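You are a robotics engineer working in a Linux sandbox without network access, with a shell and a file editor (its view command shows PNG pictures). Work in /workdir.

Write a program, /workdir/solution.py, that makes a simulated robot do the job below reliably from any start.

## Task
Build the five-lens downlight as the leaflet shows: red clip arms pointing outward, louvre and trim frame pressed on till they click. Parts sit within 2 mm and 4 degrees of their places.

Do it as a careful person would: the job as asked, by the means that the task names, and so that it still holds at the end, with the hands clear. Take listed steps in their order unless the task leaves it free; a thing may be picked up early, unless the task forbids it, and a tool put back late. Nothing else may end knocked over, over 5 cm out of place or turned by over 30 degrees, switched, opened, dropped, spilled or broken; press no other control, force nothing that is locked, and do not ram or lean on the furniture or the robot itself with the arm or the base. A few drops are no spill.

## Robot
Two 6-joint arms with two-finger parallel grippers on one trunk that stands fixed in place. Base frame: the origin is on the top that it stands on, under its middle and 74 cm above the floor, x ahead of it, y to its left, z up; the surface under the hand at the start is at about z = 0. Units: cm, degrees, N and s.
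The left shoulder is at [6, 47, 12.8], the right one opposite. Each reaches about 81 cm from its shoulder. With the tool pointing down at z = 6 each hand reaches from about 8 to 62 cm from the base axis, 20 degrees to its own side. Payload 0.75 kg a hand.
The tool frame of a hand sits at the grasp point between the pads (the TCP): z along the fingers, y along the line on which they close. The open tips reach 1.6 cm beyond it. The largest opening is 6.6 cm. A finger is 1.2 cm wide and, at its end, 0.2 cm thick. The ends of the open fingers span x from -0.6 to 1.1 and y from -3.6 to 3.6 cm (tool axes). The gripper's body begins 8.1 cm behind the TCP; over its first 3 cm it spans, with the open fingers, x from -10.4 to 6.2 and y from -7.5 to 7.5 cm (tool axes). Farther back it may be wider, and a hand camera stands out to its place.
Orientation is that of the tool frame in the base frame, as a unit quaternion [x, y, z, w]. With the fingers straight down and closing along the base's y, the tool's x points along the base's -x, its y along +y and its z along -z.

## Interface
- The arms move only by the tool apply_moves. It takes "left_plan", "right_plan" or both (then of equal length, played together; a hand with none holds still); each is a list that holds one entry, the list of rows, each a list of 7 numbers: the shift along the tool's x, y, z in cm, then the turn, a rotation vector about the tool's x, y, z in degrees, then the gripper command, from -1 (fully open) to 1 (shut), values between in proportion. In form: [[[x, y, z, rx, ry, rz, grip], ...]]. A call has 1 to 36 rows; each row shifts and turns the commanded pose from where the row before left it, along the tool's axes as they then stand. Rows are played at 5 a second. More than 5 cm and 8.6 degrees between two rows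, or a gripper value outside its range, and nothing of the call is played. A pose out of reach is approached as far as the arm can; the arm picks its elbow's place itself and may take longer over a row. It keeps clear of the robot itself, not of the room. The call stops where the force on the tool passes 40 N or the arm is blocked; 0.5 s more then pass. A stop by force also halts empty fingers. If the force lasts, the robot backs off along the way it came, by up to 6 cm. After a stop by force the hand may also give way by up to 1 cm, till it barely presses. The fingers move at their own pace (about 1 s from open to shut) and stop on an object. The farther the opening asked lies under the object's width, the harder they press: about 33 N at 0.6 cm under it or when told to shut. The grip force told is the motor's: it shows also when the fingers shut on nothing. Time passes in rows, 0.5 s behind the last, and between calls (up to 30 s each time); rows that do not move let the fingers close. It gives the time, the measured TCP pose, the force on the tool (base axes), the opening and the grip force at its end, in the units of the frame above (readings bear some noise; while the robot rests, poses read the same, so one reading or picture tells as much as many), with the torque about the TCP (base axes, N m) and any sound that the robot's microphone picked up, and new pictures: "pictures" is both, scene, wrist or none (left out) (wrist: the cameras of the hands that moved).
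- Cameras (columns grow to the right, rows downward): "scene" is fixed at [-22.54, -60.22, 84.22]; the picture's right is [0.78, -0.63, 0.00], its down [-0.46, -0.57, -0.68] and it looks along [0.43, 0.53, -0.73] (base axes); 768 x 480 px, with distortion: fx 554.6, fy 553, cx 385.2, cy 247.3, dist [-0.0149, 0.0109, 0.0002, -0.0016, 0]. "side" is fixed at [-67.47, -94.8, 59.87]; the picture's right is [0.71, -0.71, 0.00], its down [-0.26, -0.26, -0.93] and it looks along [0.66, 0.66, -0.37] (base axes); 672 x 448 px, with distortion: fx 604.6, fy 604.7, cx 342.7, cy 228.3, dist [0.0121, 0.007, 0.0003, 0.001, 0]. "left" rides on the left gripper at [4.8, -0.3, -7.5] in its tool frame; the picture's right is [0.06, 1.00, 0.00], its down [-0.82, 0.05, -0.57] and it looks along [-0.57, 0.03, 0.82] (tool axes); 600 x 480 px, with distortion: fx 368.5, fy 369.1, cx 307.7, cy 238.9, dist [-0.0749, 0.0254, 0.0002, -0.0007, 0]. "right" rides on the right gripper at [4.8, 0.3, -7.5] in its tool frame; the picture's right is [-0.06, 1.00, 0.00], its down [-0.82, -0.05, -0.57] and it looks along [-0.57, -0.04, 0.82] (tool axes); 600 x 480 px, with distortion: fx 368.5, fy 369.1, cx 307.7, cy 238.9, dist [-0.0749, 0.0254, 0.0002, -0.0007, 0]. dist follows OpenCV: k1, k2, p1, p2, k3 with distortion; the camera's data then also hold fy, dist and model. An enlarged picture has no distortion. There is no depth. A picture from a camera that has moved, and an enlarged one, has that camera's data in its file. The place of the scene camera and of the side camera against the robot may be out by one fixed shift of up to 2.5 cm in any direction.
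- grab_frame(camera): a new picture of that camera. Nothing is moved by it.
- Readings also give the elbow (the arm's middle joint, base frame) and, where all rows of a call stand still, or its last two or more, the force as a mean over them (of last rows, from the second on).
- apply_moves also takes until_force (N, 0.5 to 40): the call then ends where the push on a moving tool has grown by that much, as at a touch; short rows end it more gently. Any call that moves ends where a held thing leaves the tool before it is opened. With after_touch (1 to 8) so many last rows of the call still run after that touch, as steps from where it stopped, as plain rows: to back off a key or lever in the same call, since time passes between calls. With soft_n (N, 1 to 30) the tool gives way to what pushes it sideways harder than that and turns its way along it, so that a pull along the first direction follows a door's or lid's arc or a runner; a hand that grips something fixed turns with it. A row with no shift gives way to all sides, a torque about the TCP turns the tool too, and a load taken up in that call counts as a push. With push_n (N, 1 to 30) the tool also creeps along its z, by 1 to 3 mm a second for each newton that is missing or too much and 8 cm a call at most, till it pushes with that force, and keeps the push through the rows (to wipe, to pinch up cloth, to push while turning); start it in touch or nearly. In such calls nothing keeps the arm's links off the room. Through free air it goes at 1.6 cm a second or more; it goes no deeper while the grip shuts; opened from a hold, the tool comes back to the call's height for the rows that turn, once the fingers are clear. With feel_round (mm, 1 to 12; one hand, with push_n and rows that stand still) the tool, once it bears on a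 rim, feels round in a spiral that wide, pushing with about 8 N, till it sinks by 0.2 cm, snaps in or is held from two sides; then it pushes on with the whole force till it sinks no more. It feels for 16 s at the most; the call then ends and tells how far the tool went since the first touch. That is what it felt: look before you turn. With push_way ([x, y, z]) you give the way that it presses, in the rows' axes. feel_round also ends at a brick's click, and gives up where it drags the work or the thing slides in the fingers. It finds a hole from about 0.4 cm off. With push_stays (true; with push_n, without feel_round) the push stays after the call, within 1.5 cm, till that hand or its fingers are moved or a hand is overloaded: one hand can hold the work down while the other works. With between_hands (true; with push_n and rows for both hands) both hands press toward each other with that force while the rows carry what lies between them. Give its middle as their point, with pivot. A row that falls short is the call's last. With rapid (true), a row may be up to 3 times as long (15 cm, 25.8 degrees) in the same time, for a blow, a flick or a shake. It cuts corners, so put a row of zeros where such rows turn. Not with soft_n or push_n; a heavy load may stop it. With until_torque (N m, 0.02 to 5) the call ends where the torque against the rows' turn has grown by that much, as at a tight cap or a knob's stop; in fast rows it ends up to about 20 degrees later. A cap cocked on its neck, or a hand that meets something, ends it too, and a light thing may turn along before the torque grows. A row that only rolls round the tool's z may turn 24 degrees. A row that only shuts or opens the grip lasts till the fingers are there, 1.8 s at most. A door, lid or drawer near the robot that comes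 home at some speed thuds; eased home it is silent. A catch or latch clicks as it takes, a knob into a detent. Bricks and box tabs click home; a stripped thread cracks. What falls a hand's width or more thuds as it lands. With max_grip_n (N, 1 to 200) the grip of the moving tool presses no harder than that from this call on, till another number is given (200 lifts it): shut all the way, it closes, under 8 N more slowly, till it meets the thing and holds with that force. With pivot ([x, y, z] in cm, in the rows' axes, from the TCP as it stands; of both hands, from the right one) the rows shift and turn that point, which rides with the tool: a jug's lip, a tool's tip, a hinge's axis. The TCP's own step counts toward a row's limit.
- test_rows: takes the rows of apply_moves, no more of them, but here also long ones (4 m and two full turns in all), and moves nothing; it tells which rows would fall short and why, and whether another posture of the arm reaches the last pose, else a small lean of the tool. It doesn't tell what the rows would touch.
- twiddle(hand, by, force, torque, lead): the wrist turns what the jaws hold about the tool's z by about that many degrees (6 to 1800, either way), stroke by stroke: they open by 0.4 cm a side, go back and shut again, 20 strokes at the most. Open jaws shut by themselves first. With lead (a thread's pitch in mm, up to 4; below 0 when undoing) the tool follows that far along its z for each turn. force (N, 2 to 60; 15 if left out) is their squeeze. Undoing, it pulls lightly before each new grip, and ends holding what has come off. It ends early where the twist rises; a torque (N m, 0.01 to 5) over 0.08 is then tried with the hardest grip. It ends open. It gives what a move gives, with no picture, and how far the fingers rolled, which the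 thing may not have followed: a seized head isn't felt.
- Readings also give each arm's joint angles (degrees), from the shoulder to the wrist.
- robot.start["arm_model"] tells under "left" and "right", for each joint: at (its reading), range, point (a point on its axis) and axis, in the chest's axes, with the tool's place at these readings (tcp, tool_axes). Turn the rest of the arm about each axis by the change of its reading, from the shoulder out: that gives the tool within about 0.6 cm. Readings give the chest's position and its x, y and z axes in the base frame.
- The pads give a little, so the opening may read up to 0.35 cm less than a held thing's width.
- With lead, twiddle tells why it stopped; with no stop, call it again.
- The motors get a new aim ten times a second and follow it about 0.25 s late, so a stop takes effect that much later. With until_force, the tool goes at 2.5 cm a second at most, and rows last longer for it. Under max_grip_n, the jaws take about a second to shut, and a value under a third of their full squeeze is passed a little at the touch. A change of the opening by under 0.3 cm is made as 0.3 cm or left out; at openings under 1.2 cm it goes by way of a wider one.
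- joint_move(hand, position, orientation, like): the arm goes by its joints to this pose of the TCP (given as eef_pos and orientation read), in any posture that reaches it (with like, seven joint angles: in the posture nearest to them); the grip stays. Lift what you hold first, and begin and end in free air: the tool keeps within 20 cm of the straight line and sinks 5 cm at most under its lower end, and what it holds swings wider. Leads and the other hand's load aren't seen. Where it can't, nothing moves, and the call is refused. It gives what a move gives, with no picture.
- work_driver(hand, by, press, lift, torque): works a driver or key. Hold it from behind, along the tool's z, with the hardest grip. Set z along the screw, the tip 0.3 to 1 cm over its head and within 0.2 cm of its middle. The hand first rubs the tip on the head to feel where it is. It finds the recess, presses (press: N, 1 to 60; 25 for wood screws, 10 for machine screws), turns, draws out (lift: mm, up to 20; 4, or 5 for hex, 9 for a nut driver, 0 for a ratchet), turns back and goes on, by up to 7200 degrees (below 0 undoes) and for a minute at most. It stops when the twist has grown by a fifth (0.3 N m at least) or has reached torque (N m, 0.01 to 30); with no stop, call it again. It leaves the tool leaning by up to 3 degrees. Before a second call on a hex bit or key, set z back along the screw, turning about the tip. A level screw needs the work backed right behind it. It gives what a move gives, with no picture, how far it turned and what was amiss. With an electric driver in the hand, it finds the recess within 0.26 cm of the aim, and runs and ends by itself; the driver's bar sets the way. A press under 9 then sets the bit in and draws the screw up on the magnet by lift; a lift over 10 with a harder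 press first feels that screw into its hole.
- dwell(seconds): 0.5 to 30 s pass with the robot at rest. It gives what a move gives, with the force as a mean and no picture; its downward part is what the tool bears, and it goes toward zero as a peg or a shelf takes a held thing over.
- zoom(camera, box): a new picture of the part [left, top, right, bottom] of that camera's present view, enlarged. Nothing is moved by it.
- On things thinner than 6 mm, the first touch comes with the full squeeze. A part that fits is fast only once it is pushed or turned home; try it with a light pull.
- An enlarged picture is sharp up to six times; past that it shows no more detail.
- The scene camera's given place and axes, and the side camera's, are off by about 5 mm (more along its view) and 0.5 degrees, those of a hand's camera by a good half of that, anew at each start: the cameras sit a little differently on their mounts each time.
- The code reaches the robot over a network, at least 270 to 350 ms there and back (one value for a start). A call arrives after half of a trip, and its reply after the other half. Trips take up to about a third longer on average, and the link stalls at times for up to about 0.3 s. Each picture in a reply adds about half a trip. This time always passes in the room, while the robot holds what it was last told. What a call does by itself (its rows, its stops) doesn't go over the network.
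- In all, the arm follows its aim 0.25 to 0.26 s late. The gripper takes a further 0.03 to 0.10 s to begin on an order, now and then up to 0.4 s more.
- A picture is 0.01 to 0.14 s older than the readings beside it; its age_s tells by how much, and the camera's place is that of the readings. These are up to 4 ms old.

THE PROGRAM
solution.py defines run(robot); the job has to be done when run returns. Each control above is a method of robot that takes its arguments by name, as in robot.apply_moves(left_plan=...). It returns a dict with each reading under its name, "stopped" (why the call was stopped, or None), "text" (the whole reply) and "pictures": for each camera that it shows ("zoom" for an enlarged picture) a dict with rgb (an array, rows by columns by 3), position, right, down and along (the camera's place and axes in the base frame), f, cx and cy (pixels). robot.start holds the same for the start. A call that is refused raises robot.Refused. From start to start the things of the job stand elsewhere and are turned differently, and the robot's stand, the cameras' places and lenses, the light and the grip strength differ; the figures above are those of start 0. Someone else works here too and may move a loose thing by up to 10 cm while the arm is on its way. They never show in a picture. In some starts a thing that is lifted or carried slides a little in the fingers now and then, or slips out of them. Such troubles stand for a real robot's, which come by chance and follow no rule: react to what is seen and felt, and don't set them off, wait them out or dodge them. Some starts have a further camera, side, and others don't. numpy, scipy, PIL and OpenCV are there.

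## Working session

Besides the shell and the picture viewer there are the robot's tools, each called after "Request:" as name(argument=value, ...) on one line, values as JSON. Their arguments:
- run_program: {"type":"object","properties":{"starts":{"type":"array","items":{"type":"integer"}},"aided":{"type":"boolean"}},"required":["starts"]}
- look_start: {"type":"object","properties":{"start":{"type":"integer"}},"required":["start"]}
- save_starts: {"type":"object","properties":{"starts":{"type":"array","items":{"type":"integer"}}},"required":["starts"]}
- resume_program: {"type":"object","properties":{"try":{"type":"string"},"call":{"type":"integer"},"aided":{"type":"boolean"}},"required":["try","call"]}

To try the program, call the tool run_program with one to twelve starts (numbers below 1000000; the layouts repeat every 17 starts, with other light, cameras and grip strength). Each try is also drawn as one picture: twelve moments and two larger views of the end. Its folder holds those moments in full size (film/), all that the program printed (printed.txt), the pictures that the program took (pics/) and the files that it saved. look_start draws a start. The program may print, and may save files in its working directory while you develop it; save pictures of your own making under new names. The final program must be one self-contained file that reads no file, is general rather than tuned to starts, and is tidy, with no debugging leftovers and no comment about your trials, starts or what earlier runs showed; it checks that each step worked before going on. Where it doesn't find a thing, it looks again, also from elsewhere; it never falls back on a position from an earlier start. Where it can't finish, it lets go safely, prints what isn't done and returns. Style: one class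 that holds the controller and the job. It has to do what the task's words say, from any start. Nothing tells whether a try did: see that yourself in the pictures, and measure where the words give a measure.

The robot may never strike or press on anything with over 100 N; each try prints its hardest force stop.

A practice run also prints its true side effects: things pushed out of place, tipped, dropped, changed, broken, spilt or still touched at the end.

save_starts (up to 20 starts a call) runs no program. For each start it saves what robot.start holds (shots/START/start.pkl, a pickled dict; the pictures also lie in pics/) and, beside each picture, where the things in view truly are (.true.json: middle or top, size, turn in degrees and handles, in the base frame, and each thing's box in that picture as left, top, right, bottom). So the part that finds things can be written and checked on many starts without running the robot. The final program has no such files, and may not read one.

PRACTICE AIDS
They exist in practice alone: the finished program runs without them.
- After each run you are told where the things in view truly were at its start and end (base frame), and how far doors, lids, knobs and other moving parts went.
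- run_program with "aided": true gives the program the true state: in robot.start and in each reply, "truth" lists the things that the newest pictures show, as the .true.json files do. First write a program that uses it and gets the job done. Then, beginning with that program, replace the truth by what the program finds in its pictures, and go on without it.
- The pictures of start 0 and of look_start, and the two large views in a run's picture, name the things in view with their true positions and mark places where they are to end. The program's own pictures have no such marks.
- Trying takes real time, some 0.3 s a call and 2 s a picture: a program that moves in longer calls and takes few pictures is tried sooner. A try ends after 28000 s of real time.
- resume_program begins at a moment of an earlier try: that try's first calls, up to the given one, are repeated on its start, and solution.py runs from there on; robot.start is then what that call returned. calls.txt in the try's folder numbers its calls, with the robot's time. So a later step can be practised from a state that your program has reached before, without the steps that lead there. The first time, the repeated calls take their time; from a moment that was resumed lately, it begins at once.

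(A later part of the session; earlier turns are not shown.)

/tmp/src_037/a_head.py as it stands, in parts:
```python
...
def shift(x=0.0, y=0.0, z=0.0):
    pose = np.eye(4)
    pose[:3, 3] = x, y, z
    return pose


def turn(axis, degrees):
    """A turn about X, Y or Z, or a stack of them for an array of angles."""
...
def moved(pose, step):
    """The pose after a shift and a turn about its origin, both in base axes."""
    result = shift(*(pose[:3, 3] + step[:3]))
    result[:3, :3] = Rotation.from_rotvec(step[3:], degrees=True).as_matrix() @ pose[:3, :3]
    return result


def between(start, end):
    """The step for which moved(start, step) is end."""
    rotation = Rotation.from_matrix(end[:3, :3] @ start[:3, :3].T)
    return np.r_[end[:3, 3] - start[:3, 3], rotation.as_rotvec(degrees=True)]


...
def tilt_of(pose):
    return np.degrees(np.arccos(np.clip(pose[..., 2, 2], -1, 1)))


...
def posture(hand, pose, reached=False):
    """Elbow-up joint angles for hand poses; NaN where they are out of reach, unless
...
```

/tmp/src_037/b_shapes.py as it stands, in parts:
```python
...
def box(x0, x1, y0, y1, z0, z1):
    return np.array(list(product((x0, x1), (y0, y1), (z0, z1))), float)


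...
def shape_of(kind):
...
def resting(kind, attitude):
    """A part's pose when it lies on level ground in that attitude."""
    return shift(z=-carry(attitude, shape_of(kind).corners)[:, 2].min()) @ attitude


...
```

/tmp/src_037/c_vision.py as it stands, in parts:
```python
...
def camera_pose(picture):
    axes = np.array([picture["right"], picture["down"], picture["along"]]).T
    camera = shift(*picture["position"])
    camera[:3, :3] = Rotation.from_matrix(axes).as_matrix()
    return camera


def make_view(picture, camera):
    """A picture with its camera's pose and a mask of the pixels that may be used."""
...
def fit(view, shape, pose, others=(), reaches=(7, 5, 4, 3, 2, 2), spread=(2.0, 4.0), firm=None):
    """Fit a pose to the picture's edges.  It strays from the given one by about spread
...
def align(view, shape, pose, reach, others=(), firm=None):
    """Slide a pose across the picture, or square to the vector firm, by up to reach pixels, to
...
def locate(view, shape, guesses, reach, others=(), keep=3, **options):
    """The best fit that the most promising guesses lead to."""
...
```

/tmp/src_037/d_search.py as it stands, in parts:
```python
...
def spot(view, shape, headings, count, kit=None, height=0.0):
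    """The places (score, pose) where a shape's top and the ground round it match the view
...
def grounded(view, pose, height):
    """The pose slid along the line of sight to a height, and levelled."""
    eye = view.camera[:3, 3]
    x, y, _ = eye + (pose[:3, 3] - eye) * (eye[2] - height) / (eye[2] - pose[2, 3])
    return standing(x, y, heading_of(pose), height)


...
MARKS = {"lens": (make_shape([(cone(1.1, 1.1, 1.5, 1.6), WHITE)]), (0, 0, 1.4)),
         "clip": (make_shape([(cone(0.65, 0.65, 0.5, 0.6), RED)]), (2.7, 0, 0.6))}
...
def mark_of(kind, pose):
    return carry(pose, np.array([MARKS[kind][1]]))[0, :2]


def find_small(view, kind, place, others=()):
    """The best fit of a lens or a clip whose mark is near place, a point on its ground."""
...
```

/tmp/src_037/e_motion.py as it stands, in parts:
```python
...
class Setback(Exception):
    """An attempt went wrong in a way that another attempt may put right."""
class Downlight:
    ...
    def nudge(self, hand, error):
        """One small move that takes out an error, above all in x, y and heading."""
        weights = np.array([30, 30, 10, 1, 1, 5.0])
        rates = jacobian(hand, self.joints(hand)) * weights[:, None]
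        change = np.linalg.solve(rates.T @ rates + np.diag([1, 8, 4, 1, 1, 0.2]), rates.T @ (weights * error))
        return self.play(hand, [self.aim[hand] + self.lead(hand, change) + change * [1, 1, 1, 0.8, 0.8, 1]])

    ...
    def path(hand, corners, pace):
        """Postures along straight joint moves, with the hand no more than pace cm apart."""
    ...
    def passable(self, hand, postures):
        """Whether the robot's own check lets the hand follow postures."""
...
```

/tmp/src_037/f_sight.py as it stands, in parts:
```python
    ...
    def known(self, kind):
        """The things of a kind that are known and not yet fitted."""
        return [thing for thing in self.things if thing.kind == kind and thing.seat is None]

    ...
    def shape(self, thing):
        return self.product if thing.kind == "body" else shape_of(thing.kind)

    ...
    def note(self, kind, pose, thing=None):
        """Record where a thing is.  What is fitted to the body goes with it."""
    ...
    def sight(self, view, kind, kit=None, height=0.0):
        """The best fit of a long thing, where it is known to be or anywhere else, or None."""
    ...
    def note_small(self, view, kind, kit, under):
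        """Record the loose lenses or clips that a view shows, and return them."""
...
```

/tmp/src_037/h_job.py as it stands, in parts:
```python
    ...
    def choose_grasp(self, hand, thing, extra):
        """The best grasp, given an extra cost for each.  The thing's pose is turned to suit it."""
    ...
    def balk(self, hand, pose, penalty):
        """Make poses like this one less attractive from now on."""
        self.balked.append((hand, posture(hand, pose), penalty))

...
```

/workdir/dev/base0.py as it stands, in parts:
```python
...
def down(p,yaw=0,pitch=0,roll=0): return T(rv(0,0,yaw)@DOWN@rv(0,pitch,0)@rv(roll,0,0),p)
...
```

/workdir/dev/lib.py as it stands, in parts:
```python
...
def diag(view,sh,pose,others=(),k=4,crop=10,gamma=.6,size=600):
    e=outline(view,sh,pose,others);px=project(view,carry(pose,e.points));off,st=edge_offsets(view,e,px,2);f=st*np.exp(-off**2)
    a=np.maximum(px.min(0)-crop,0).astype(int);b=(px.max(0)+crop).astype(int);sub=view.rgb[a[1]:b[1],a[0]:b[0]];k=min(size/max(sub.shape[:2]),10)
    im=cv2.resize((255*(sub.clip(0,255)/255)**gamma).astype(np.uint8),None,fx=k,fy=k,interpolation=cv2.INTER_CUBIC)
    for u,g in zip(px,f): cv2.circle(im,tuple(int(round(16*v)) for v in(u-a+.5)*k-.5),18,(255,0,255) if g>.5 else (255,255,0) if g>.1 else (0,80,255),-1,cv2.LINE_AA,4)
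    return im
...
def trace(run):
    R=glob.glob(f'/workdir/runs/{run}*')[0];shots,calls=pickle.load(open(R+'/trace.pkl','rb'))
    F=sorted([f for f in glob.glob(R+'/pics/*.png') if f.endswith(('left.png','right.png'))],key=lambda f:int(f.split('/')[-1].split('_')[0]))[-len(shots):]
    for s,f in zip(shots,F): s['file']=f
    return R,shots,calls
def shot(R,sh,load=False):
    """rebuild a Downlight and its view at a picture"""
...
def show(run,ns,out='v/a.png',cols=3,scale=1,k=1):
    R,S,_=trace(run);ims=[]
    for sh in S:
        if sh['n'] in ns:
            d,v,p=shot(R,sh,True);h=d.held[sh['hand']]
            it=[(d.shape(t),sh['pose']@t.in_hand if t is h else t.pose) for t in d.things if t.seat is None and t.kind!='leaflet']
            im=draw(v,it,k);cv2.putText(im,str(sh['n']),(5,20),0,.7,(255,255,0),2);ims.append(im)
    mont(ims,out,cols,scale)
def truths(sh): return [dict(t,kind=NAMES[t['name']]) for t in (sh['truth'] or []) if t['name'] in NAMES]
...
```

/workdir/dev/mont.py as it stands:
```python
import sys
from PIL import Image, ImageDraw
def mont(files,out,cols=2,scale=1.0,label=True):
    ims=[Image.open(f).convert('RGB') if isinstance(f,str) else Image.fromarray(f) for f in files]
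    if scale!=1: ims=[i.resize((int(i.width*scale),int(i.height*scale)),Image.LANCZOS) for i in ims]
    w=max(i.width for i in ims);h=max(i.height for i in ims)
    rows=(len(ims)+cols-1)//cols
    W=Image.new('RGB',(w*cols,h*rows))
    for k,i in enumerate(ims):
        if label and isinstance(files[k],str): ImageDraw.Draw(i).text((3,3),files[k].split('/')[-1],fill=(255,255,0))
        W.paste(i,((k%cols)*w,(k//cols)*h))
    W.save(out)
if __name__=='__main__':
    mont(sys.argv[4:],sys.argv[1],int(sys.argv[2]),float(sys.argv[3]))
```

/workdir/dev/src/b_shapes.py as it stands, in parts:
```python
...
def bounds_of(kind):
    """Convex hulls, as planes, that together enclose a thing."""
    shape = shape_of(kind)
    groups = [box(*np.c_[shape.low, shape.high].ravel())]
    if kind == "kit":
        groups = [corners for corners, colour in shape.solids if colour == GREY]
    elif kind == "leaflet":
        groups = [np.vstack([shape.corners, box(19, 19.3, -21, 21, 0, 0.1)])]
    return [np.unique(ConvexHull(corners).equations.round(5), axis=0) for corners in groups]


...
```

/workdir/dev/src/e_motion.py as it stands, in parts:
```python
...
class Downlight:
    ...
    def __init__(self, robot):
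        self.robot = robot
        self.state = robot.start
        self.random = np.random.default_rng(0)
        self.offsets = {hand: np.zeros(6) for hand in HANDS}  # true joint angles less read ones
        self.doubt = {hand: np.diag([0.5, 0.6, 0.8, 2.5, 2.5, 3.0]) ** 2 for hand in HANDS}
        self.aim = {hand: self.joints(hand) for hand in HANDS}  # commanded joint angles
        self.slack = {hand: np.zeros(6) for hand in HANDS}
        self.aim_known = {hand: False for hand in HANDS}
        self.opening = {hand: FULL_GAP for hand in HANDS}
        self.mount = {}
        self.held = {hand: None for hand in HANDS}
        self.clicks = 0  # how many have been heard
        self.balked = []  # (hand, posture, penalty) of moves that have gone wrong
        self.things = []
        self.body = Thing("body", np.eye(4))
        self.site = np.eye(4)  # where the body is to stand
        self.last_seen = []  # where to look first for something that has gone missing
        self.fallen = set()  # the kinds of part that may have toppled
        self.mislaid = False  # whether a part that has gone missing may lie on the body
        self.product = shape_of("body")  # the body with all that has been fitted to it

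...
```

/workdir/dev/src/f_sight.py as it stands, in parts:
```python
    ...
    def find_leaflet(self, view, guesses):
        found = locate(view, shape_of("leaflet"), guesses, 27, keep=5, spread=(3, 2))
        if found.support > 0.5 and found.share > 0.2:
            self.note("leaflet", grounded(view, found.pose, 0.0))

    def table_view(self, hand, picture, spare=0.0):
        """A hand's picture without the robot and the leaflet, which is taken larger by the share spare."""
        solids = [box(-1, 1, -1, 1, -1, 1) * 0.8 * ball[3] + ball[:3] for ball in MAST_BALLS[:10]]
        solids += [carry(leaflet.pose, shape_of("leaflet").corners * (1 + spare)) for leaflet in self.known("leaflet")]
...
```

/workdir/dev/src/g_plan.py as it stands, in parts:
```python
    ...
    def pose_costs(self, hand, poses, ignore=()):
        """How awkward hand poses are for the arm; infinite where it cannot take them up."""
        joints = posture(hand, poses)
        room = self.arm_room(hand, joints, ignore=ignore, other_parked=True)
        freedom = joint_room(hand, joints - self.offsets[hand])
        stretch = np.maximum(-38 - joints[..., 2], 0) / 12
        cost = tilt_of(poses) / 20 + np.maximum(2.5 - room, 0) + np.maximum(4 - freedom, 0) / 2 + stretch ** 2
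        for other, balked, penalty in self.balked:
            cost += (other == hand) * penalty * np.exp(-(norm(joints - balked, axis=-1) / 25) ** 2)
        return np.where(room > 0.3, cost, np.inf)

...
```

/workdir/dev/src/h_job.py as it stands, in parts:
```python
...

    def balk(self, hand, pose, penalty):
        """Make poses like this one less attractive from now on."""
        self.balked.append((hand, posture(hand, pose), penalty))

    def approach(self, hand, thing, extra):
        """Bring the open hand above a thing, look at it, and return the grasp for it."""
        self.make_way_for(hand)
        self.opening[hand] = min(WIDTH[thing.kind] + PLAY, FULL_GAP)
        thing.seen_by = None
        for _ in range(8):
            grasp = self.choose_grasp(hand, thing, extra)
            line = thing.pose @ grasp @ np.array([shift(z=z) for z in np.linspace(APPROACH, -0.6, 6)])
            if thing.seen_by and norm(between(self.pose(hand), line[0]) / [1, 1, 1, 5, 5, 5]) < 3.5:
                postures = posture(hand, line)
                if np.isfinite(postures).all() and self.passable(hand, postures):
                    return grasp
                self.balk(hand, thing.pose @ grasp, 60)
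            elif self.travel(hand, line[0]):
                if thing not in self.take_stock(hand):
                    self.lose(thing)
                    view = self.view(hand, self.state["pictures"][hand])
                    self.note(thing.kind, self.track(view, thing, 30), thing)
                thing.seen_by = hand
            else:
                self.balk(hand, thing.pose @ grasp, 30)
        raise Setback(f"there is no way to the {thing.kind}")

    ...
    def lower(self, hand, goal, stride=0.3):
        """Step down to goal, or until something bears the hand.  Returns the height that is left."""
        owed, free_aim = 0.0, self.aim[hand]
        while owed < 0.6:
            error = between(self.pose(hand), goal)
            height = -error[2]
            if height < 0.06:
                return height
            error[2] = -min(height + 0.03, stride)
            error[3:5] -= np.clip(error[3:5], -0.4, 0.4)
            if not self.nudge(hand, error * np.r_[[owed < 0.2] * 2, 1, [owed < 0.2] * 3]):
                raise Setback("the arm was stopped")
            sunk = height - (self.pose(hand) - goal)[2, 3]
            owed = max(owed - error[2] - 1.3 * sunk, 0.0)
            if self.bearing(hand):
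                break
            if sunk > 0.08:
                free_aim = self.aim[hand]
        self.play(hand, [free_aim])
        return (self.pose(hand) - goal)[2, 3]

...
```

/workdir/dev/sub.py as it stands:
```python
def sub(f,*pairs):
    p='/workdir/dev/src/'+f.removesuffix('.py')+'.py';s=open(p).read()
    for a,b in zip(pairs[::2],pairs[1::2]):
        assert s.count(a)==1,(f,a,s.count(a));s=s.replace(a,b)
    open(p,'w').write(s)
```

```bash
cd /workdir; python3 - <<'E'
import sys;sys.path.insert(0,'dev')
from sub import sub
sub('b_shapes','''    elif kind == "leaflet":
        groups = [np.vstack([shape.corners, box(19, 19.3, -21, 21, 0, 0.1)])]
''','''    elif kind == "leaflet":  # with a berth higher up, since its place is only roughly known
        groups = [np.vstack([box(0, 19.3, -21, 21, 0, 0), box(1.9, 19.3, -23, 23, 8, 8),
                             box(12.3, 15, -23, 23, 28.4, 28.4)])]
''')
sub('f_sight','''        if found.support > 0.5 and found.share > 0.2:
            self.note("leaflet", grounded(view, found.pose, 0.0))
''','''        if found.support > 0.5 and found.share > 0.2:
            pose = grounded(view, found.pose, 0.0)
            for leaflet in self.known("leaflet"):
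                pose = moved(leaflet.pose, 0.4 * between(leaflet.pose, pose))
            self.note("leaflet", pose)
''')
sub('e_motion','self.balked = []  # (hand, posture, penalty) of moves that have gone wrong',
 'self.balked = []  # (hand, posture, penalty, spread) of moves that have gone wrong')
sub('g_plan','''        for other, balked, penalty in self.balked:
            cost += (other == hand) * penalty * np.exp(-(norm(joints - balked, axis=-1) / 25) ** 2)''',
'''        for other, balked, penalty, spread in self.balked:
            cost += (other == hand) * penalty * np.exp(-(norm(joints - balked, axis=-1) / spread) ** 2)''')
sub('h_job','''    def balk(self, hand, pose, penalty):
        """Make poses like this one less attractive from now on."""
        self.balked.append((hand, posture(hand, pose), penalty))
''','''    def balk(self, hand, pose, penalty, spread=25):
        """Make postures within about spread degrees of this pose's less attractive from now on."""
        self.balked.append((hand, posture(hand, pose), penalty, spread))
''','''        for _ in range(8):
            grasp = self.choose_grasp(hand, thing, extra)
''','''        for fold in [1.5] * 9 + [0] * 3:  # the elbow should have room to fold a little further
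            grasp = self.choose_grasp(hand, thing, extra)
''','''                postures = posture(hand, line)
                if np.isfinite(postures).all() and self.passable(hand, postures):
                    return grasp
                self.balk(hand, thing.pose @ grasp, 60)
''','''                down = posture(hand, line)
                if np.isfinite(down).all() and self.passable(hand, [*down, *down[::-1] + fold * np.eye(6)[2]]):
                    return grasp
                self.balk(hand, thing.pose @ grasp, 60, 12)
''','''        """Step down to goal, or until something bears the hand.  Returns the height that is left."""''',
'''        """Step down to goal, or until something bears or stops the hand.  Returns the height that is left."""''',
'''            if not self.nudge(hand, error * np.r_[[owed < 0.2] * 2, 1, [owed < 0.2] * 3]):
                raise Setback("the arm was stopped")
''','''            if not self.nudge(hand, error * np.r_[[owed < 0.2] * 2, 1, [owed < 0.2] * 3]):
                return (self.pose(hand) - goal)[2, 3]
''')
E
python3 dev/t_plan.py "range(17)" > /tmp/plan_after.txt 2>&1; diff <(sed 's/ [0-9]*s / /' /tmp/plan_before.txt) <(sed 's/ [0-9]*s / /' /tmp/plan_after.txt) | cut -c1-200
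```

```text
3c3
< 2 body [15.1  2. ] -94 -> [31. -3.] 90 ['clip']pick 7  boar l5 carr r1 lens l86 l0 l0 l11 linf clip r3 louv linf trim r43
---
> 2 body [15.1  2. ] -94 -> [28.  3.] 75 ['clip', 'clip']pick 7  boar l4 carr r1 lens l86 l0 l0 l10 linf clip louv linf trim r44
7,8c7,8
< 6 body [34.6 -6.4] 89 -> [31. -3.] 75 []pick 0  boar l4 carr r3 lens l0 l1 l3 l0 r5 clip l52 l2 louv r0 trim r0
< 7 body [30.4  0.9] -119 -> [28.  0.] 45 []pick 0  boar l1 carr l53 lens l0 l0 l3 l0 l0 clip l44 l2 louv r0 trim r0
---
> 6 body [34.6 -6.4] 89 -> [31. -3.] 75 []pick 0  boar l4 carr r3 lens l0 l2 l3 l0 r5 clip l52 l2 louv r0 trim r0
> 7 body [30.4  0.9] -119 -> [28.  0.] 45 []pick 0  boar l1 carr l53 lens l0 l0 l3 l1 l0 clip l44 l2 louv r0 trim r0
10,17c10,17
< 9 body [ 12.5 -20.2] 30 -> [31.  6.] 180 ['lens']pick 2  boar l1 carr r40 lens l3 l0 l5 l2 clip l2 l4 louv r40 trim r40
< 10 body [ 40.7 -27. ] -6 -> [31.  0.] 60 ['lens']pick 0  boar l1 carr r0 lens l3 l0 l0 l0 clip l2 l46 louv r6 trim r0
< 11 body [35.2  7.4] 168 -> stay [] boar l1 carr r42 lens l0 l0 l3 l3 l3 clip r42 l6 louv r40 trim r40
< 12 body [ 21.7 -14.8] -29 -> [28.  3.] 30 ['clip', 'clip']pick 0  boar l1 carr r2 lens l3 l0 l0 r0 l1 clip louv r3 trim r43
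< 13 body [ 27.2 -10. ] 91 -> [28. -6.] 90 []pick 0  boar l4 carr r0 lens l0 l0 l0 l31 l9 clip l2 l2 louv r0 trim r0
< 14 body [ 26.3 -30.2] 77 -> [28. -3.] 165 []pick 0  boar l2 carr r50 lens l0 l0 l5 l11 r0 clip l43 l102 louv r0 trim r0
< 15 body [25.  -3.9] 156 -> [28.  0.] 60 []pick 0  boar l1 carr r4 lens l2 l4 l0 l0 r0 clip l45 l47 louv r46 trim r1
< 16 body [21.8 -4.6] -82 -> [31.  6.] 15 ['lens']pick 0  boar l1 carr r44 lens l0 l0 l3 l0 clip r4 l3 louv r40 trim r40
---
> 9 body [ 12.5 -20.2] 30 -> [31.  6.] 0 ['lens']pick 2  boar l1 carr r40 lens l3 l0 l5 l2 clip l2 l43 louv r40 trim r40
> 10 body [ 40.7 -27. ] -6 -> [31.  0.] 60 ['lens']pick 0  boar l1 carr r0 lens l3 l0 l0 l0 clip l3 l46 louv r6 trim r0
> 11 body [35.2  7.4] 168 -> stay [] boar l1 carr r42 lens l0 l0 l3 l3 l3 clip r42 l44 louv r40 trim r40
> 12 body [ 21.7 -14.8] -29 -> [28.  3.] 30 ['clip', 'clip']pick 0  boar l1 carr r2 lens l3 l0 l0 r0 l1 clip louv r3 trim r55
> 13 body [ 27.2 -10. ] 91 -> [28. -6.] 90 []pick 0  boar l4 carr r0 lens l0 l0 l0 l31 l9 clip l2 l3 louv r0 trim r0
> 14 body [ 26.3 -30.2] 77 -> [28. -3.] 165 []pick 0  boar l2 carr r50 lens l1 l0 l5 l11 r0 clip l43 l102 louv r0 trim r0
> 15 body [25.  -3.9] 156 -> [28. -3.] 60 []pick 0  boar l3 carr r4 lens l8 l4 l0 l0 r0 clip l45 l47 louv r46 trim r0
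> 16 body [21.8 -4.6] -82 -> [25. -6.] 90 ['lens']pick 0  boar l5 carr r44 lens l0 l0 l3 l3 clip r2 l43 louv r0 trim r1
```

```bash
cd /workdir; python3 - <<'E'
import sys;sys.path.insert(0,'dev')
from sub import sub
sub('b_shapes','''box(1.9, 19.3, -23, 23, 8, 8),
                             box(12.3, 15, -23, 23, 28.4, 28.4)''','''box(2.4, 19.3, -22.5, 22.5, 8, 8),
                             box(12.7, 15, -22.5, 22.5, 28, 28)''')
E
for r in runs/037_* runs/033_*; do echo "$r: $(grep SETBACK $r/log.txt | sed 's/ [0-9]*s SETBACK//' | tr '\n' ';' | cut -c1-420)"; done
```

```text
runs/037_start82: 199 the carrier is not where it was;510 the lens is not where it was;531 the lens is not where it was;541 the lens is not where it was;556 the lens is not where it was;
runs/037_start83: 391 the lens did not go in;410 the lens did not go in;430 the arm fell short;645 the louvre is not where it was;786 the trim did not go in;
runs/037_start84: 335 the lens is not where it was;391 the lens is not where it was;405 the lens is not where it was;408 the lens is not where it was;417 the lens is not where it was;698 the clip did not go in;
runs/037_start85: 138 the arm was stopped;169 the arm was stopped;184 the arm was stopped;214 the arm was stopped;267 the arm was stopped;285 the arm was stopped;296 the arm was stopped;
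runs/037_start86: 551 the clip did not go in;
runs/037_start88: 488 the clip did not go in;601 the louvre is out of reach;
runs/037_start89: 265 the lens is not where it was;
runs/037_start90: 172 the carrier did not go in;214 the lens is not where it was;218 the lens is not where it was;291 there is no way to the lens;642 the clip cannot be gripped as planned;
runs/037_start91: 420 the lens is not where it was;733 the trim is not where it was;
runs/037_start92: 213 the lens is not where it was;564 the clip did not go in;
runs/037_start93: 279 the lens is not where it was;283 the lens is not where it was;292 the lens is not where it was;295 the lens is not where it was;929 not everything sits right after fitting the trim;
runs/037_start94: 43 the lens is not where it was;47 the lens is not where it was;203 the board did not go in;
runs/033_start69: 
runs/033_start71: 
runs/033_start72: 
runs/033_start73: 240 there is no way to the lens;377 there is no room to set the lens down;378 there is no room to set the lens down;378 there is no room to set the lens down;378 there is no room to set the lens down;406 there is no room to set the lens down;406 there is no room to set the lens down;406 there is no room to set the lens down;406 there is no room to set the lens down;406 there is no room to set the lens down;406 there 
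runs/033_start74: 
runs/033_start75: 
runs/033_start76: 484 the lens is not where it was;
runs/033_start77: 40 there is no room to build;40 there is no room to build;40 there is no room to build;40 there is no room to build;103 the body is not where it was;134 there is no way to set the body down;145 there is no room to build;
runs/033_start78: 498 the lens is not where it was;502 the lens is not where it was;
runs/033_start79: 410 the arm fell short;628 the louvre is not where it was;
runs/033_start80: 103 the body is not where it was;379 the lens is not where it was;383 the lens is not where it was;
runs/033_start81: 57 there is no way to set the body down;477 the lens did not go in;515 not everything sits right after fitting the lens;526 the lens is not where it was;530 the lens is not where it was;
```

```bash
cd /workdir; awk '$1>=495 && $1<=580' runs/037_start82/log.txt | cut -c1-150 | grep -v "hold\|refit"; echo; awk '$1>=328 && $1<=425' runs/037_start84/log.txt | cut -c1-150 | grep -v "hold\|refit"
```

```text
502 976s fetch lens left 5.1 [21.88  6.1   0.72]
505 981s   track lens 0.46 [-0.89  0.89 -1.09 -0.01 -0.02 -2.  ]
506 981s grasp [  0.09   0.     0.8    0.   -10.     0.  ]
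510 1006s   track lens 0.35 [-0.18  0.   -0.73 -0.   -0.   -2.01]
510 1006s SETBACK the lens is not where it was
511 1009s == add lens
514 1012s inspect 0.69
514 1012s judge lens 0.22 1.0 [-0.02  0.09  0.11 -0.08 -0.01  0.  ]
514 1012s    wedged 0.52 0.22 0.13 0.12
514 1012s    stray 0.52 [  0.05  -0.89   0.6  -29.3   29.15  86.55]
517 1020s inspect 0.7
517 1020s judge lens 0.23 1.0 [ 0.05  0.08  0.11 -0.09  0.04  0.  ]
517 1020s    wedged 0.51 0.3 0.08 0.12
517 1020s    stray 0.51 [  0.03  -0.86   0.74 -31.06  30.72  86.19]
517 1020s fetch lens left 6.5 [20.95  4.73  0.91]
520 1027s   track lens 0.46 [-0.11  0.18 -1.62 -0.    0.01 -2.01]
521 1027s grasp [  0.18   0.     0.82   0.   -20.     0.  ]
531 1058s   track lens 0.36 [-0.13 -0.01 -0.97  0.   -0.    0.  ]
531 1058s SETBACK the lens is not where it was
532 1061s == add lens
535 1064s inspect 0.69
535 1064s judge lens 0.2 1.0 [-0.02  0.09  0.11 -0.09 -0.02  0.  ]
535 1064s    wedged 0.51 0.21 0.12 0.11
535 1064s    stray 0.51 [  0.03  -0.9    0.59 -29.49  29.22  86.54]
538 1070s inspect 0.71
538 1070s judge lens 0.22 1.0 [ 0.06  0.08  0.11 -0.08  0.05  0.  ]
538 1070s    wedged 0.51 0.3 0.1 0.09
538 1070s    stray 0.51 [  0.03  -0.86   0.74 -30.92  30.61  86.21]
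538 1070s fetch lens left 7.8 [20.69  3.32  0.11]
541 1078s   track lens 0.41 [-0.47  0.24 -1.01 -0.   -0.02  2.  ]
541 1078s SETBACK the lens is not where it was
542 1098s == add lens
545 1103s inspect 0.68
545 1103s judge lens 0.21 1.0 [-0.07  0.08  0.1  -0.08 -0.04  0.  ]
545 1103s    wedged 0.57 0.23 0.11 0.11
545 1103s    stray 0.57 [  0.03  -0.9    0.59 -29.02  29.49  86.4 ]
548 1110s inspect 0.7
548 1110s judge lens 0.2 1.0 [ 0.05  0.08  0.1  -0.08  0.05  0.  ]
548 1110s    wedged 0.5 0.29 0.07 0.11
548 1110s    stray 0.5 [ -0.    -0.87   0.72 -30.84  30.85  86.1 ]
548 1110s fetch lens right 32.8 [29.31 -2.09  2.78]
553 1124s   track body 0.72 [ 1.33  0.35  0.24 -1.39 -0.22 -1.49]
556 1131s   track lens 0.0 [ 1.36  1.39 -0.61 -0.    0.   -2.  ]
556 1131s SETBACK the lens is not where it was

328 636s   track body 0.78 [ 0.25 -0.6  -0.11 -1.48 -2.47  2.25]
332 643s grasp [0.   0.   0.79 0.   0.   0.  ]
335 654s   track lens 0.01 [-0.16  0.14 -0.34 -0.   -0.    2.  ]
335 654s SETBACK the lens is not where it was
336 657s == add lens
336 657s fetch lens left -0.8 [32.73 42.77 -0.09]
340 664s grasp [0.   0.   0.79 0.   0.   0.  ]
343 676s   track lens 0.84 [-0.06 -0.03 -0.04 -0.01  0.05  2.  ]
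347 681s   track lens 0.76 [-0.07 -0.01 -0.06 -0.06  0.09 -2.01]
355 692s in hand [ 0.08  0.01  0.57 -0.01 -1.06  0.  ] 2.2
358 700s   track body 0.79 [-0.16 -0.18  0.1  -0.51  0.13  0.28]
360 703s   track body 0.77 [-0.    0.04 -0.03  0.47 -0.14 -0.07]
362 707s   track body 0.82 [-0.   -0.04  0.08 -1.23  0.67 -0.34]
362 707s two sides [-0.   -0.04  0.08 -1.23  0.67 -0.34]
374 724s entry [ 0.13  0.05 -1.5  -0.2   0.01 -0.02]
381 732s lowered [ 0.07  0.01  0.49 -0.06  0.45 -0.02]
388 750s inspect 0.82
388 750s judge lens 0.66 1.0 [-0.01 -0.   -0.07  0.1  -0.01 -0.  ]
388 750s    wedged 0.3 0.29 0.1 0.13
388 750s == add lens
388 750s fetch lens left -0.7 [33.66 21.17  0.18]
391 759s   track lens 0.02 [ 0.01 -0.33  0.1   0.    0.   -2.  ]
391 759s SETBACK the lens is not where it was
391 759s == add lens
394 774s inspect 0.61
394 774s judge lens 0.22 1.0 [-0.06  0.06  0.11 -0.07 -0.05 -0.  ]
394 774s    wedged 0.54 0.28 0.11 0.05
394 774s    stray 0.54 [  0.03  -0.92   0.55 -29.14  28.29  86.82]
394 774s judge lens 0.19 1.0 [ 0.01  0.08  0.1  -0.08  0.01  0.  ]
394 774s    wedged 0.49 0.21 0.11 0.12
394 774s    stray 0.49 [ -0.01  -0.93   0.56 -29.03  28.09  86.87]
394 774s judge lens 0.18 1.0 [-0.05  0.08  0.1  -0.08 -0.04  0.  ]
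394 774s    wedged 0.55 0.23 0.09 0.12
394 774s    stray 0.55 [  0.05  -0.92   0.55 -28.36  28.48  86.65]
397 782s inspect 0.6
397 782s judge lens 0.26 1.0 [-0.04  0.05  0.1  -0.06 -0.04 -0.  ]
397 782s    wedged 0.56 0.28 0.11 0.15
397 782s    stray 0.56 [  0.06  -0.76   0.75 -31.08  33.29  85.28]
397 782s judge lens 0.21 1.0 [-0.03  0.08  0.1  -0.07 -0.03  0.  ]
397 782s    wedged 0.58 0.36 0.07 0.07
397 782s    stray 0.58 [  0.04  -0.79   0.75 -32.02  32.54  85.58]
397 782s judge lens 0.26 1.0 [-0.09  0.04  0.1  -0.04 -0.07  0.  ]
397 782s    wedged 0.5 0.29 0.05 0.08
397 782s    stray 0.5 [  0.02  -0.81   0.77 -32.02  32.58  85.61]
397 782s fetch lens right 36.7 [26.31 -6.08  3.13]
402 796s   track body 0.79 [ 0.11  0.64 -0.07 -0.56 -0.73 -3.61]
405 801s   track lens 0.37 [ 0.83  0.58 -0.44 -0.01  0.    2.01]
405 801s SETBACK the lens is not where it was
405 801s == add lens
405 801s fetch lens right 11.6 [26.16 -3.4   3.15]
408 810s   track lens 0.0 [ 0.83  0.1  -0.06 -0.    0.    2.  ]
408 810s SETBACK the lens is not where it was
408 810s == add lens
411 824s inspect 0.62
411 824s judge lens 0.21 1.0 [-0.02  0.09  0.1  -0.08 -0.01  0.  ]
411 824s    wedged 0.46 0.26 0.1 0.09
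411 824s    stray 0.46 [  0.04  -0.89   0.59 -28.87  29.02  86.54]
411 824s judge lens 0.22 1.0 [ 0.05  0.08  0.1  -0.07  0.02 -0.  ]
411 824s    wedged 0.48 0.23 0.12 0.08
411 824s    stray 0.48 [ -0.05  -0.9    0.59 -29.62  29.17  86.57]
411 824s judge lens 0.21 1.0 [ 0.02  0.08  0.1  -0.07  0.01  0.  ]
411 824s    wedged 0.47 0.24 0.09 0.13
411 824s    stray 0.47 [ -0.02  -0.89   0.59 -28.62  28.72  86.63]
414 831s inspect 0.64
414 831s judge lens 0.2 1.0 [ 0.11  0.04  0.09 -0.04  0.09  0.  ]
414 831s    wedged 0.53 0.29 0.07 0.07
414 831s    stray 0.53 [ -0.01  -0.85   0.66 -30.17  30.44  86.17]
414 831s judge lens 0.24 1.0 [ 0.08  0.04  0.1  -0.05  0.07 -0.  ]
414 831s    wedged 0.5 0.29 0.06 0.07
414 831s    stray 0.5 [ -0.05  -0.84   0.65 -30.24  30.57  86.15]
414 831s judge lens 0.25 1.0 [ 0.03  0.06  0.1  -0.06  0.04 -0.  ]
414 831s    wedged 0.57 0.28 0.1 0.1
414 831s    stray 0.57 [ -0.09  -0.84   0.65 -30.05  30.04  86.36]
414 831s fetch lens right 18.8 [25.25 -0.85  3.08]
417 838s   track lens 0.0 [-0.38 -0.51 -0.36 -0.    0.    0.  ]
417 838s SETBACK the lens is not where it was
```

```bash
cd /workdir; cat > /tmp/t1.py <<'E'
exec(open('/workdir/dev/lib.py').read())
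R,S,C=trace('037_start82')
for sh in S:
    if sh['n'] in (505,510,520,531,541,502,498) or 556<sh['n']<580:
        print(sh['n'],sh['hand'],[(t['centre'],t['tilt']) for t in truths(sh) if t['kind']=='lens' and t['centre'][2]<2.5],[(t['pose'][:3,3],tilt_of(t['pose']).round()) for t in sh['things'] if t['kind']=='lens' and t['seat'] is None])
show('037_start82',[505,510,520,541],cols=2)
E
python3 /tmp/t1.py | cut -c1-400;  awk '$1>=556 && $1<=590' runs/037_start82/log.txt | cut -c1-150 | grep -v "hold\|refit"
```

```text
505 left [([20.4, 4.1, 0.9], 56)] [(array([21.88,  6.1 ,  0.72]), np.float64(57.0))]
510 left [([20.4, 4.1, 0.9], 56)] [(array([20.95,  4.73,  0.91]), np.float64(57.0))]
520 left [([20.4, 4.1, 0.9], 56)] [(array([20.95,  4.73,  0.91]), np.float64(57.0))]
531 left [([20.4, 4.1, 0.9], 56)] [(array([20.69,  3.32,  0.11]), np.float64(57.0))]
541 left [([20.4, 4.1, 0.9], 56)] [(array([20.69,  3.32,  0.11]), np.float64(57.0))]
559 right [([20.4, 4.1, 0.9], 56)] []
562 right [([20.4, 4.1, 0.9], 56)] [(array([20.45,  4.61,  0.41]), np.float64(56.0))]
565 right [([20.4, 4.1, 0.9], 56)] [(array([20.45,  4.61,  0.41]), np.float64(56.0))]
568 right [([20.4, 4.1, 0.9], 56)] [(array([20.25,  4.62,  0.2 ]), np.float64(57.0))]
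573 left [([20.4, 4.1, 0.9], 56)] [(array([20.37,  4.62,  0.5 ]), np.float64(56.0))]
576 left [([20.4, 4.1, 0.9], 56)] []
579 left [([20.4, 4.1, 0.9], 56)] []
556 1131s   track lens 0.0 [ 1.36  1.39 -0.61 -0.    0.   -2.  ]
556 1131s SETBACK the lens is not where it was
582 1238s == add lens
587 1256s inspect 0.61
587 1256s judge lens 0.2 1.0 [-0.03 -0.07  0.07  0.06 -0.02  0.  ]
587 1256s    wedged 0.39 0.22 0.12 0.14
587 1256s    stray 0.39 [  0.03   0.91   0.6   30.45  31.45 -85.89]
590 1262s inspect 0.59
590 1262s judge lens 0.22 1.0 [ 0.09 -0.03  0.08  0.03  0.07 -0.  ]
590 1262s    wedged 0.53 0.31 0.13 0.12
590 1262s    stray 0.53 [  0.02   0.91   0.68  30.22  30.02 -86.31]
590 1262s fetch lens right 16.1 [21.34  5.22  0.26]
```

View /workdir/v/a.png

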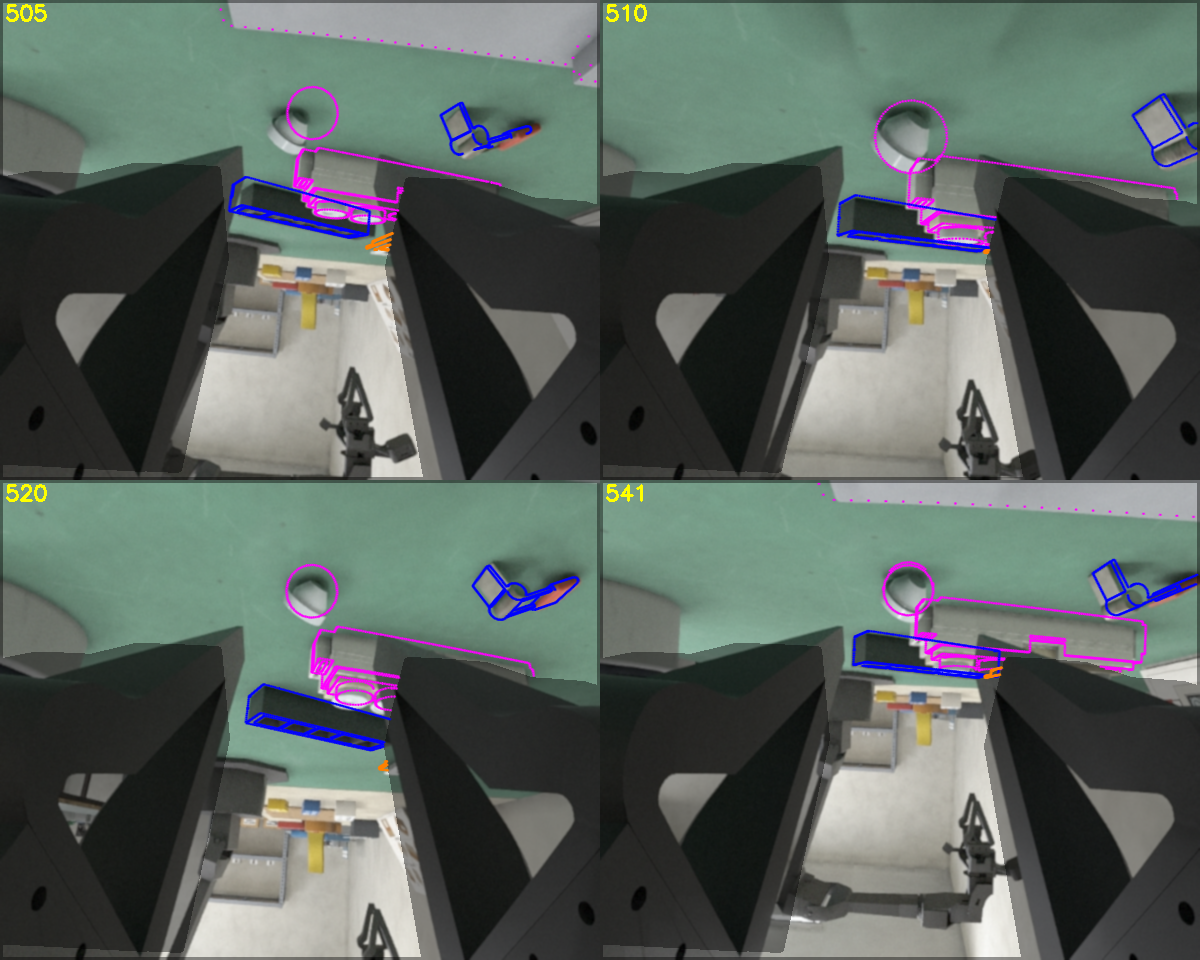

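```bash
cd /workdir; python3 - <<'E'
import sys;sys.path.insert(0,'dev')
from sub import sub
sub('d_search','''def find_small(view, kind, place, others=()):
    """The best fit of a lens or a clip whose mark is near place, a point on its ground."""
    best = None
''','''def find_small(view, kind, x, y, kit, reach=9):
    """The best fit of a lens or a clip whose mark is near x, y, on the table or on the kitting
    board at the pose kit."""
    on_kit = kit is not None and np.all(np.abs(inv(kit) @ [x, y, 0, 1])[:2] < shape_of("kit").high[:2])
    best, under = None, [] if kit is None else [(shape_of("kit"), kit)]
''','''        found = locate(view, shape_of(kind), shift(*place) @ turn(Z, headings) @ lying, 9, others,
''','''        found = locate(view, shape_of(kind), shift(x, y, 0.6 * on_kit) @ turn(Z, headings) @ lying, reach, under,
''')
sub('f_sight','''            on_kit = kit is not None and np.all(np.abs(inv(kit) @ [x, y, 0, 1])[:2] < shape_of("kit").high[:2])
            found = find_small(view, kind, (x, y, 0.6 * on_kit), under)
''','''            found = find_small(view, kind, x, y, kit)
''','def note_small(self, view, kind, kit, under):','def note_small(self, view, kind):',
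'''        seen = []
        for score, mark in spot(view, MARKS[kind][0], [0], 24, kit):''','''        seen, kit = [], self.kit()
        for score, mark in spot(view, MARKS[kind][0], [0], 24, kit):''',
'''        kit = next((thing.pose for thing in self.known("kit")), None)
        under = [] if kit is None else [(shape_of("kit"), kit)]
        if "board" not in taken:
            found = self.sight(view, "board", kit, 1.5)''','''        if "board" not in taken:
            found = self.sight(view, "board", self.kit(), 1.5)''',
'self.note_small(view, kind, kit, under)','self.note_small(view, kind)',
'''        view, places = make_view(picture, camera_pose(picture)), []
        kit = next((thing.pose for thing in self.known("kit")), None)
''','''        view, places = make_view(picture, camera_pose(picture)), []
''','spot(view, shape, headings, 20, kit) if','spot(view, shape, headings, 20, self.kit()) if',
'''    def assembly(self):''','''    def kit(self):
        """The pose of the kitting board, or None if it has not been seen."""
        return next((thing.pose for thing in self.known("kit")), None)

    def assembly(self):''')
E
cat > /tmp/t1.py <<'E'
exec(open('/workdir/dev/lib.py').read())
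R,S,C=trace('037_start82');ims=[]
for sh in S:
    if sh['n'] in (505,520,541):
        d,v,p=shot(R,sh);th=d.known('lens')[0]
        for reach in (9,30):
            t0=time.time();f=find_small(v,'lens',*mark_of('lens',th.pose),d.kit(),reach);print(sh['n'],reach,round(f.support,2),f.pose[:3,3],f.pose[:3,2],th.pose[:3,2],round(time.time()-t0,1))
        ims.append(diag(v,shape_of('lens'),f.pose,size=400))
mont(ims,'v/a.png',3,1)
E
python3 /tmp/t1.py; grep -h -A2 "judge lens" runs/033_start81/log.txt runs/030_*/log.txt runs/032_*/log.txt | grep stray | cut -c1-120 | head -20
```

```text
505 9 0.18 [21.61  7.36 -0.01] [-0.01 -0.    1.  ] [0.05 0.83 0.55] 0.6
505 30 0.39 [21.89  6.28  1.37] [-0.79  0.28  0.55] [0.05 0.83 0.55] 0.9
520 9 0.4 [20.84  5.39  0.26] [ 0.   -0.01  1.  ] [0.05 0.83 0.55] 0.4
520 30 0.42 [20.86  5.45  0.31] [-0.   -0.01  1.  ] [0.05 0.83 0.55] 0.9
541 9 0.33 [20.43  4.05 -0.18] [-0.01 -0.02  1.  ] [0.05 0.83 0.55] 0.5
541 30 0.33 [20.43  4.05 -0.18] [-0.01 -0.02  1.  ] [0.05 0.83 0.55] 0.8
254 543s    stray 0.36 [   0.47    0.72    0.8    39.95   24.86 -113.99]
406 806s    stray 0.31 [  0.81  -0.08   0.63 -59.43   0.49 169.82]
409 812s    stray 0.25 [  0.61  -0.99   0.78 -53.12  32.68 109.43]
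512 1002s    stray 0.87 [   0.69   -0.13    0.8    62.25    1.14 -168.79]
515 1010s    stray 0.83 [   0.74   -0.17    0.75   61.74    0.45 -168.83]
561 1163s    stray 0.68 [-0.68  0.01  0.84 -0.31 41.02  0.12]
564 1169s    stray 0.72 [-0.79  0.07  0.9   0.05 42.97 -0.19]
235 558s    stray 0.3 [  0.08   0.83   0.61  31.25  30.05 -86.41]
235 558s    stray 0.52 [  0.03   0.85   0.64  30.61  29.92 -86.42]
235 558s    stray 0.46 [  0.05   0.85   0.64  30.52  30.18 -86.32]
235 558s    stray 0.44 [ -0.02   0.87   0.66  30.28  30.01 -86.31]
238 566s    stray 0.37 [ -0.5    0.84   0.68  20.12  37.45 -56.84]
238 566s    stray 0.33 [ -0.79   0.53   0.66  11.17  39.71 -28.95]
238 566s    stray 0.4 [ -0.61   0.85   0.68  17.38  35.64 -56.93]
238 566s    stray 0.4 [   1.06    0.02    0.92   78.91    0.84 -161.34]
453 969s    stray 0.51 [ -0.04   0.92   0.59  29.52  29.22 -86.49]
456 974s    stray 0.5 [ -0.01   0.79   0.8   31.38  33.07 -85.36]
501 1080s    stray 0.49 [ -0.02   0.91   0.6   29.57  29.55 -86.41]
504 1086s    stray 0.5 [ -0.01   0.77   0.82  31.5   33.41 -85.24]
444 878s    stray 0.48 [  0.01  -0.92   0.55 -29.41  28.81  86.65]
```

View /workdir/v/a.png

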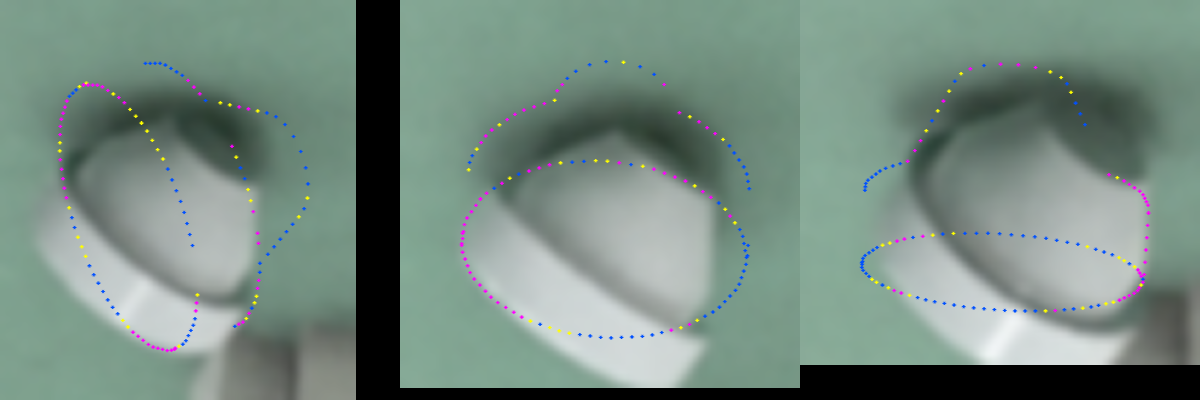

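```bash
cd /workdir; cat > /tmp/t1.py <<'E'
exec(open('/workdir/dev/lib.py').read())
R,S,C=trace('037_start82');ims=[]
for sh in S:
    if sh['n'] in (505,520,541):
        d,v,p=shot(R,sh);th=d.known('lens')[0];T=[t for t in truths(sh) if t['kind']=='lens' and t['centre'][2]<2.5][0]
        lying=resting('lens',turn(Y,56));lying[:2,3]-=mark_of('lens',lying);L=[]
        for h in range(0,360,20):
            g=shift(*mark_of('lens',th.pose))@turn(Z,h)@lying
            sc,p2=align(v,shape_of('lens'),g,30);f=fit(v,shape_of('lens'),p2,reaches=(5,4,3,2,2),spread=(.7,3));L.append((h,round(float(sc),2),round(f.support,2),f))
        print(sh['n'],T['yaw'],[l[:3] for l in L])
        f=max(L,key=lambda l:l[2])[3];ims.append(diag(v,shape_of('lens'),f.pose,size=400))
        for h in (220,240,260):
            f=[l for l in L if l[0]==h][0][3];ims.append(diag(v,shape_of('lens'),f.pose,size=400))
mont(ims,'v/a.png',4,.8)
E
python3 /tmp/t1.py | sed 's/np.float64//g'
```

```text
505 147.0 [(0, 0.44, (0.37)), (20, 0.48, (0.33)), (40, 0.45, (0.24)), (60, 0.43, (0.28)), (80, 0.43, (0.33)), (100, 0.46, (0.26)), (120, 0.43, (0.3)), (140, 0.47, (0.28)), (160, 0.46, (0.39)), (180, 0.43, (0.35)), (200, 0.43, (0.32)), (220, 0.43, (0.5)), (240, 0.41, (0.34)), (260, 0.36, (0.29)), (280, 0.33, (0.21)), (300, 0.37, (0.28)), (320, 0.37, (0.32)), (340, 0.35, (0.32))]
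520 147.0 [(0, 0.47, (0.38)), (20, 0.53, (0.41)), (40, 0.52, (0.42)), (60, 0.5, (0.39)), (80, 0.49, (0.36)), (100, 0.49, (0.36)), (120, 0.49, (0.3)), (140, 0.49, (0.33)), (160, 0.5, (0.37)), (180, 0.47, (0.39)), (200, 0.44, (0.41)), (220, 0.49, (0.35)), (240, 0.45, (0.35)), (260, 0.4, (0.27)), (280, 0.38, (0.25)), (300, 0.4, (0.28)), (320, 0.33, (0.23)), (340, 0.38, (0.43))]
541 147.0 [(0, 0.43, (0.37)), (20, 0.53, (0.4)), (40, 0.56, (0.42)), (60, 0.53, (0.36)), (80, 0.51, (0.44)), (100, 0.51, (0.37)), (120, 0.53, (0.41)), (140, 0.51, (0.39)), (160, 0.49, (0.35)), (180, 0.44, (0.32)), (200, 0.47, (0.28)), (220, 0.49, (0.31)), (240, 0.5, (0.54)), (260, 0.46, (0.28)), (280, 0.45, (0.24)), (300, 0.47, (0.31)), (320, 0.47, (0.28)), (340, 0.39, (0.31))]
```

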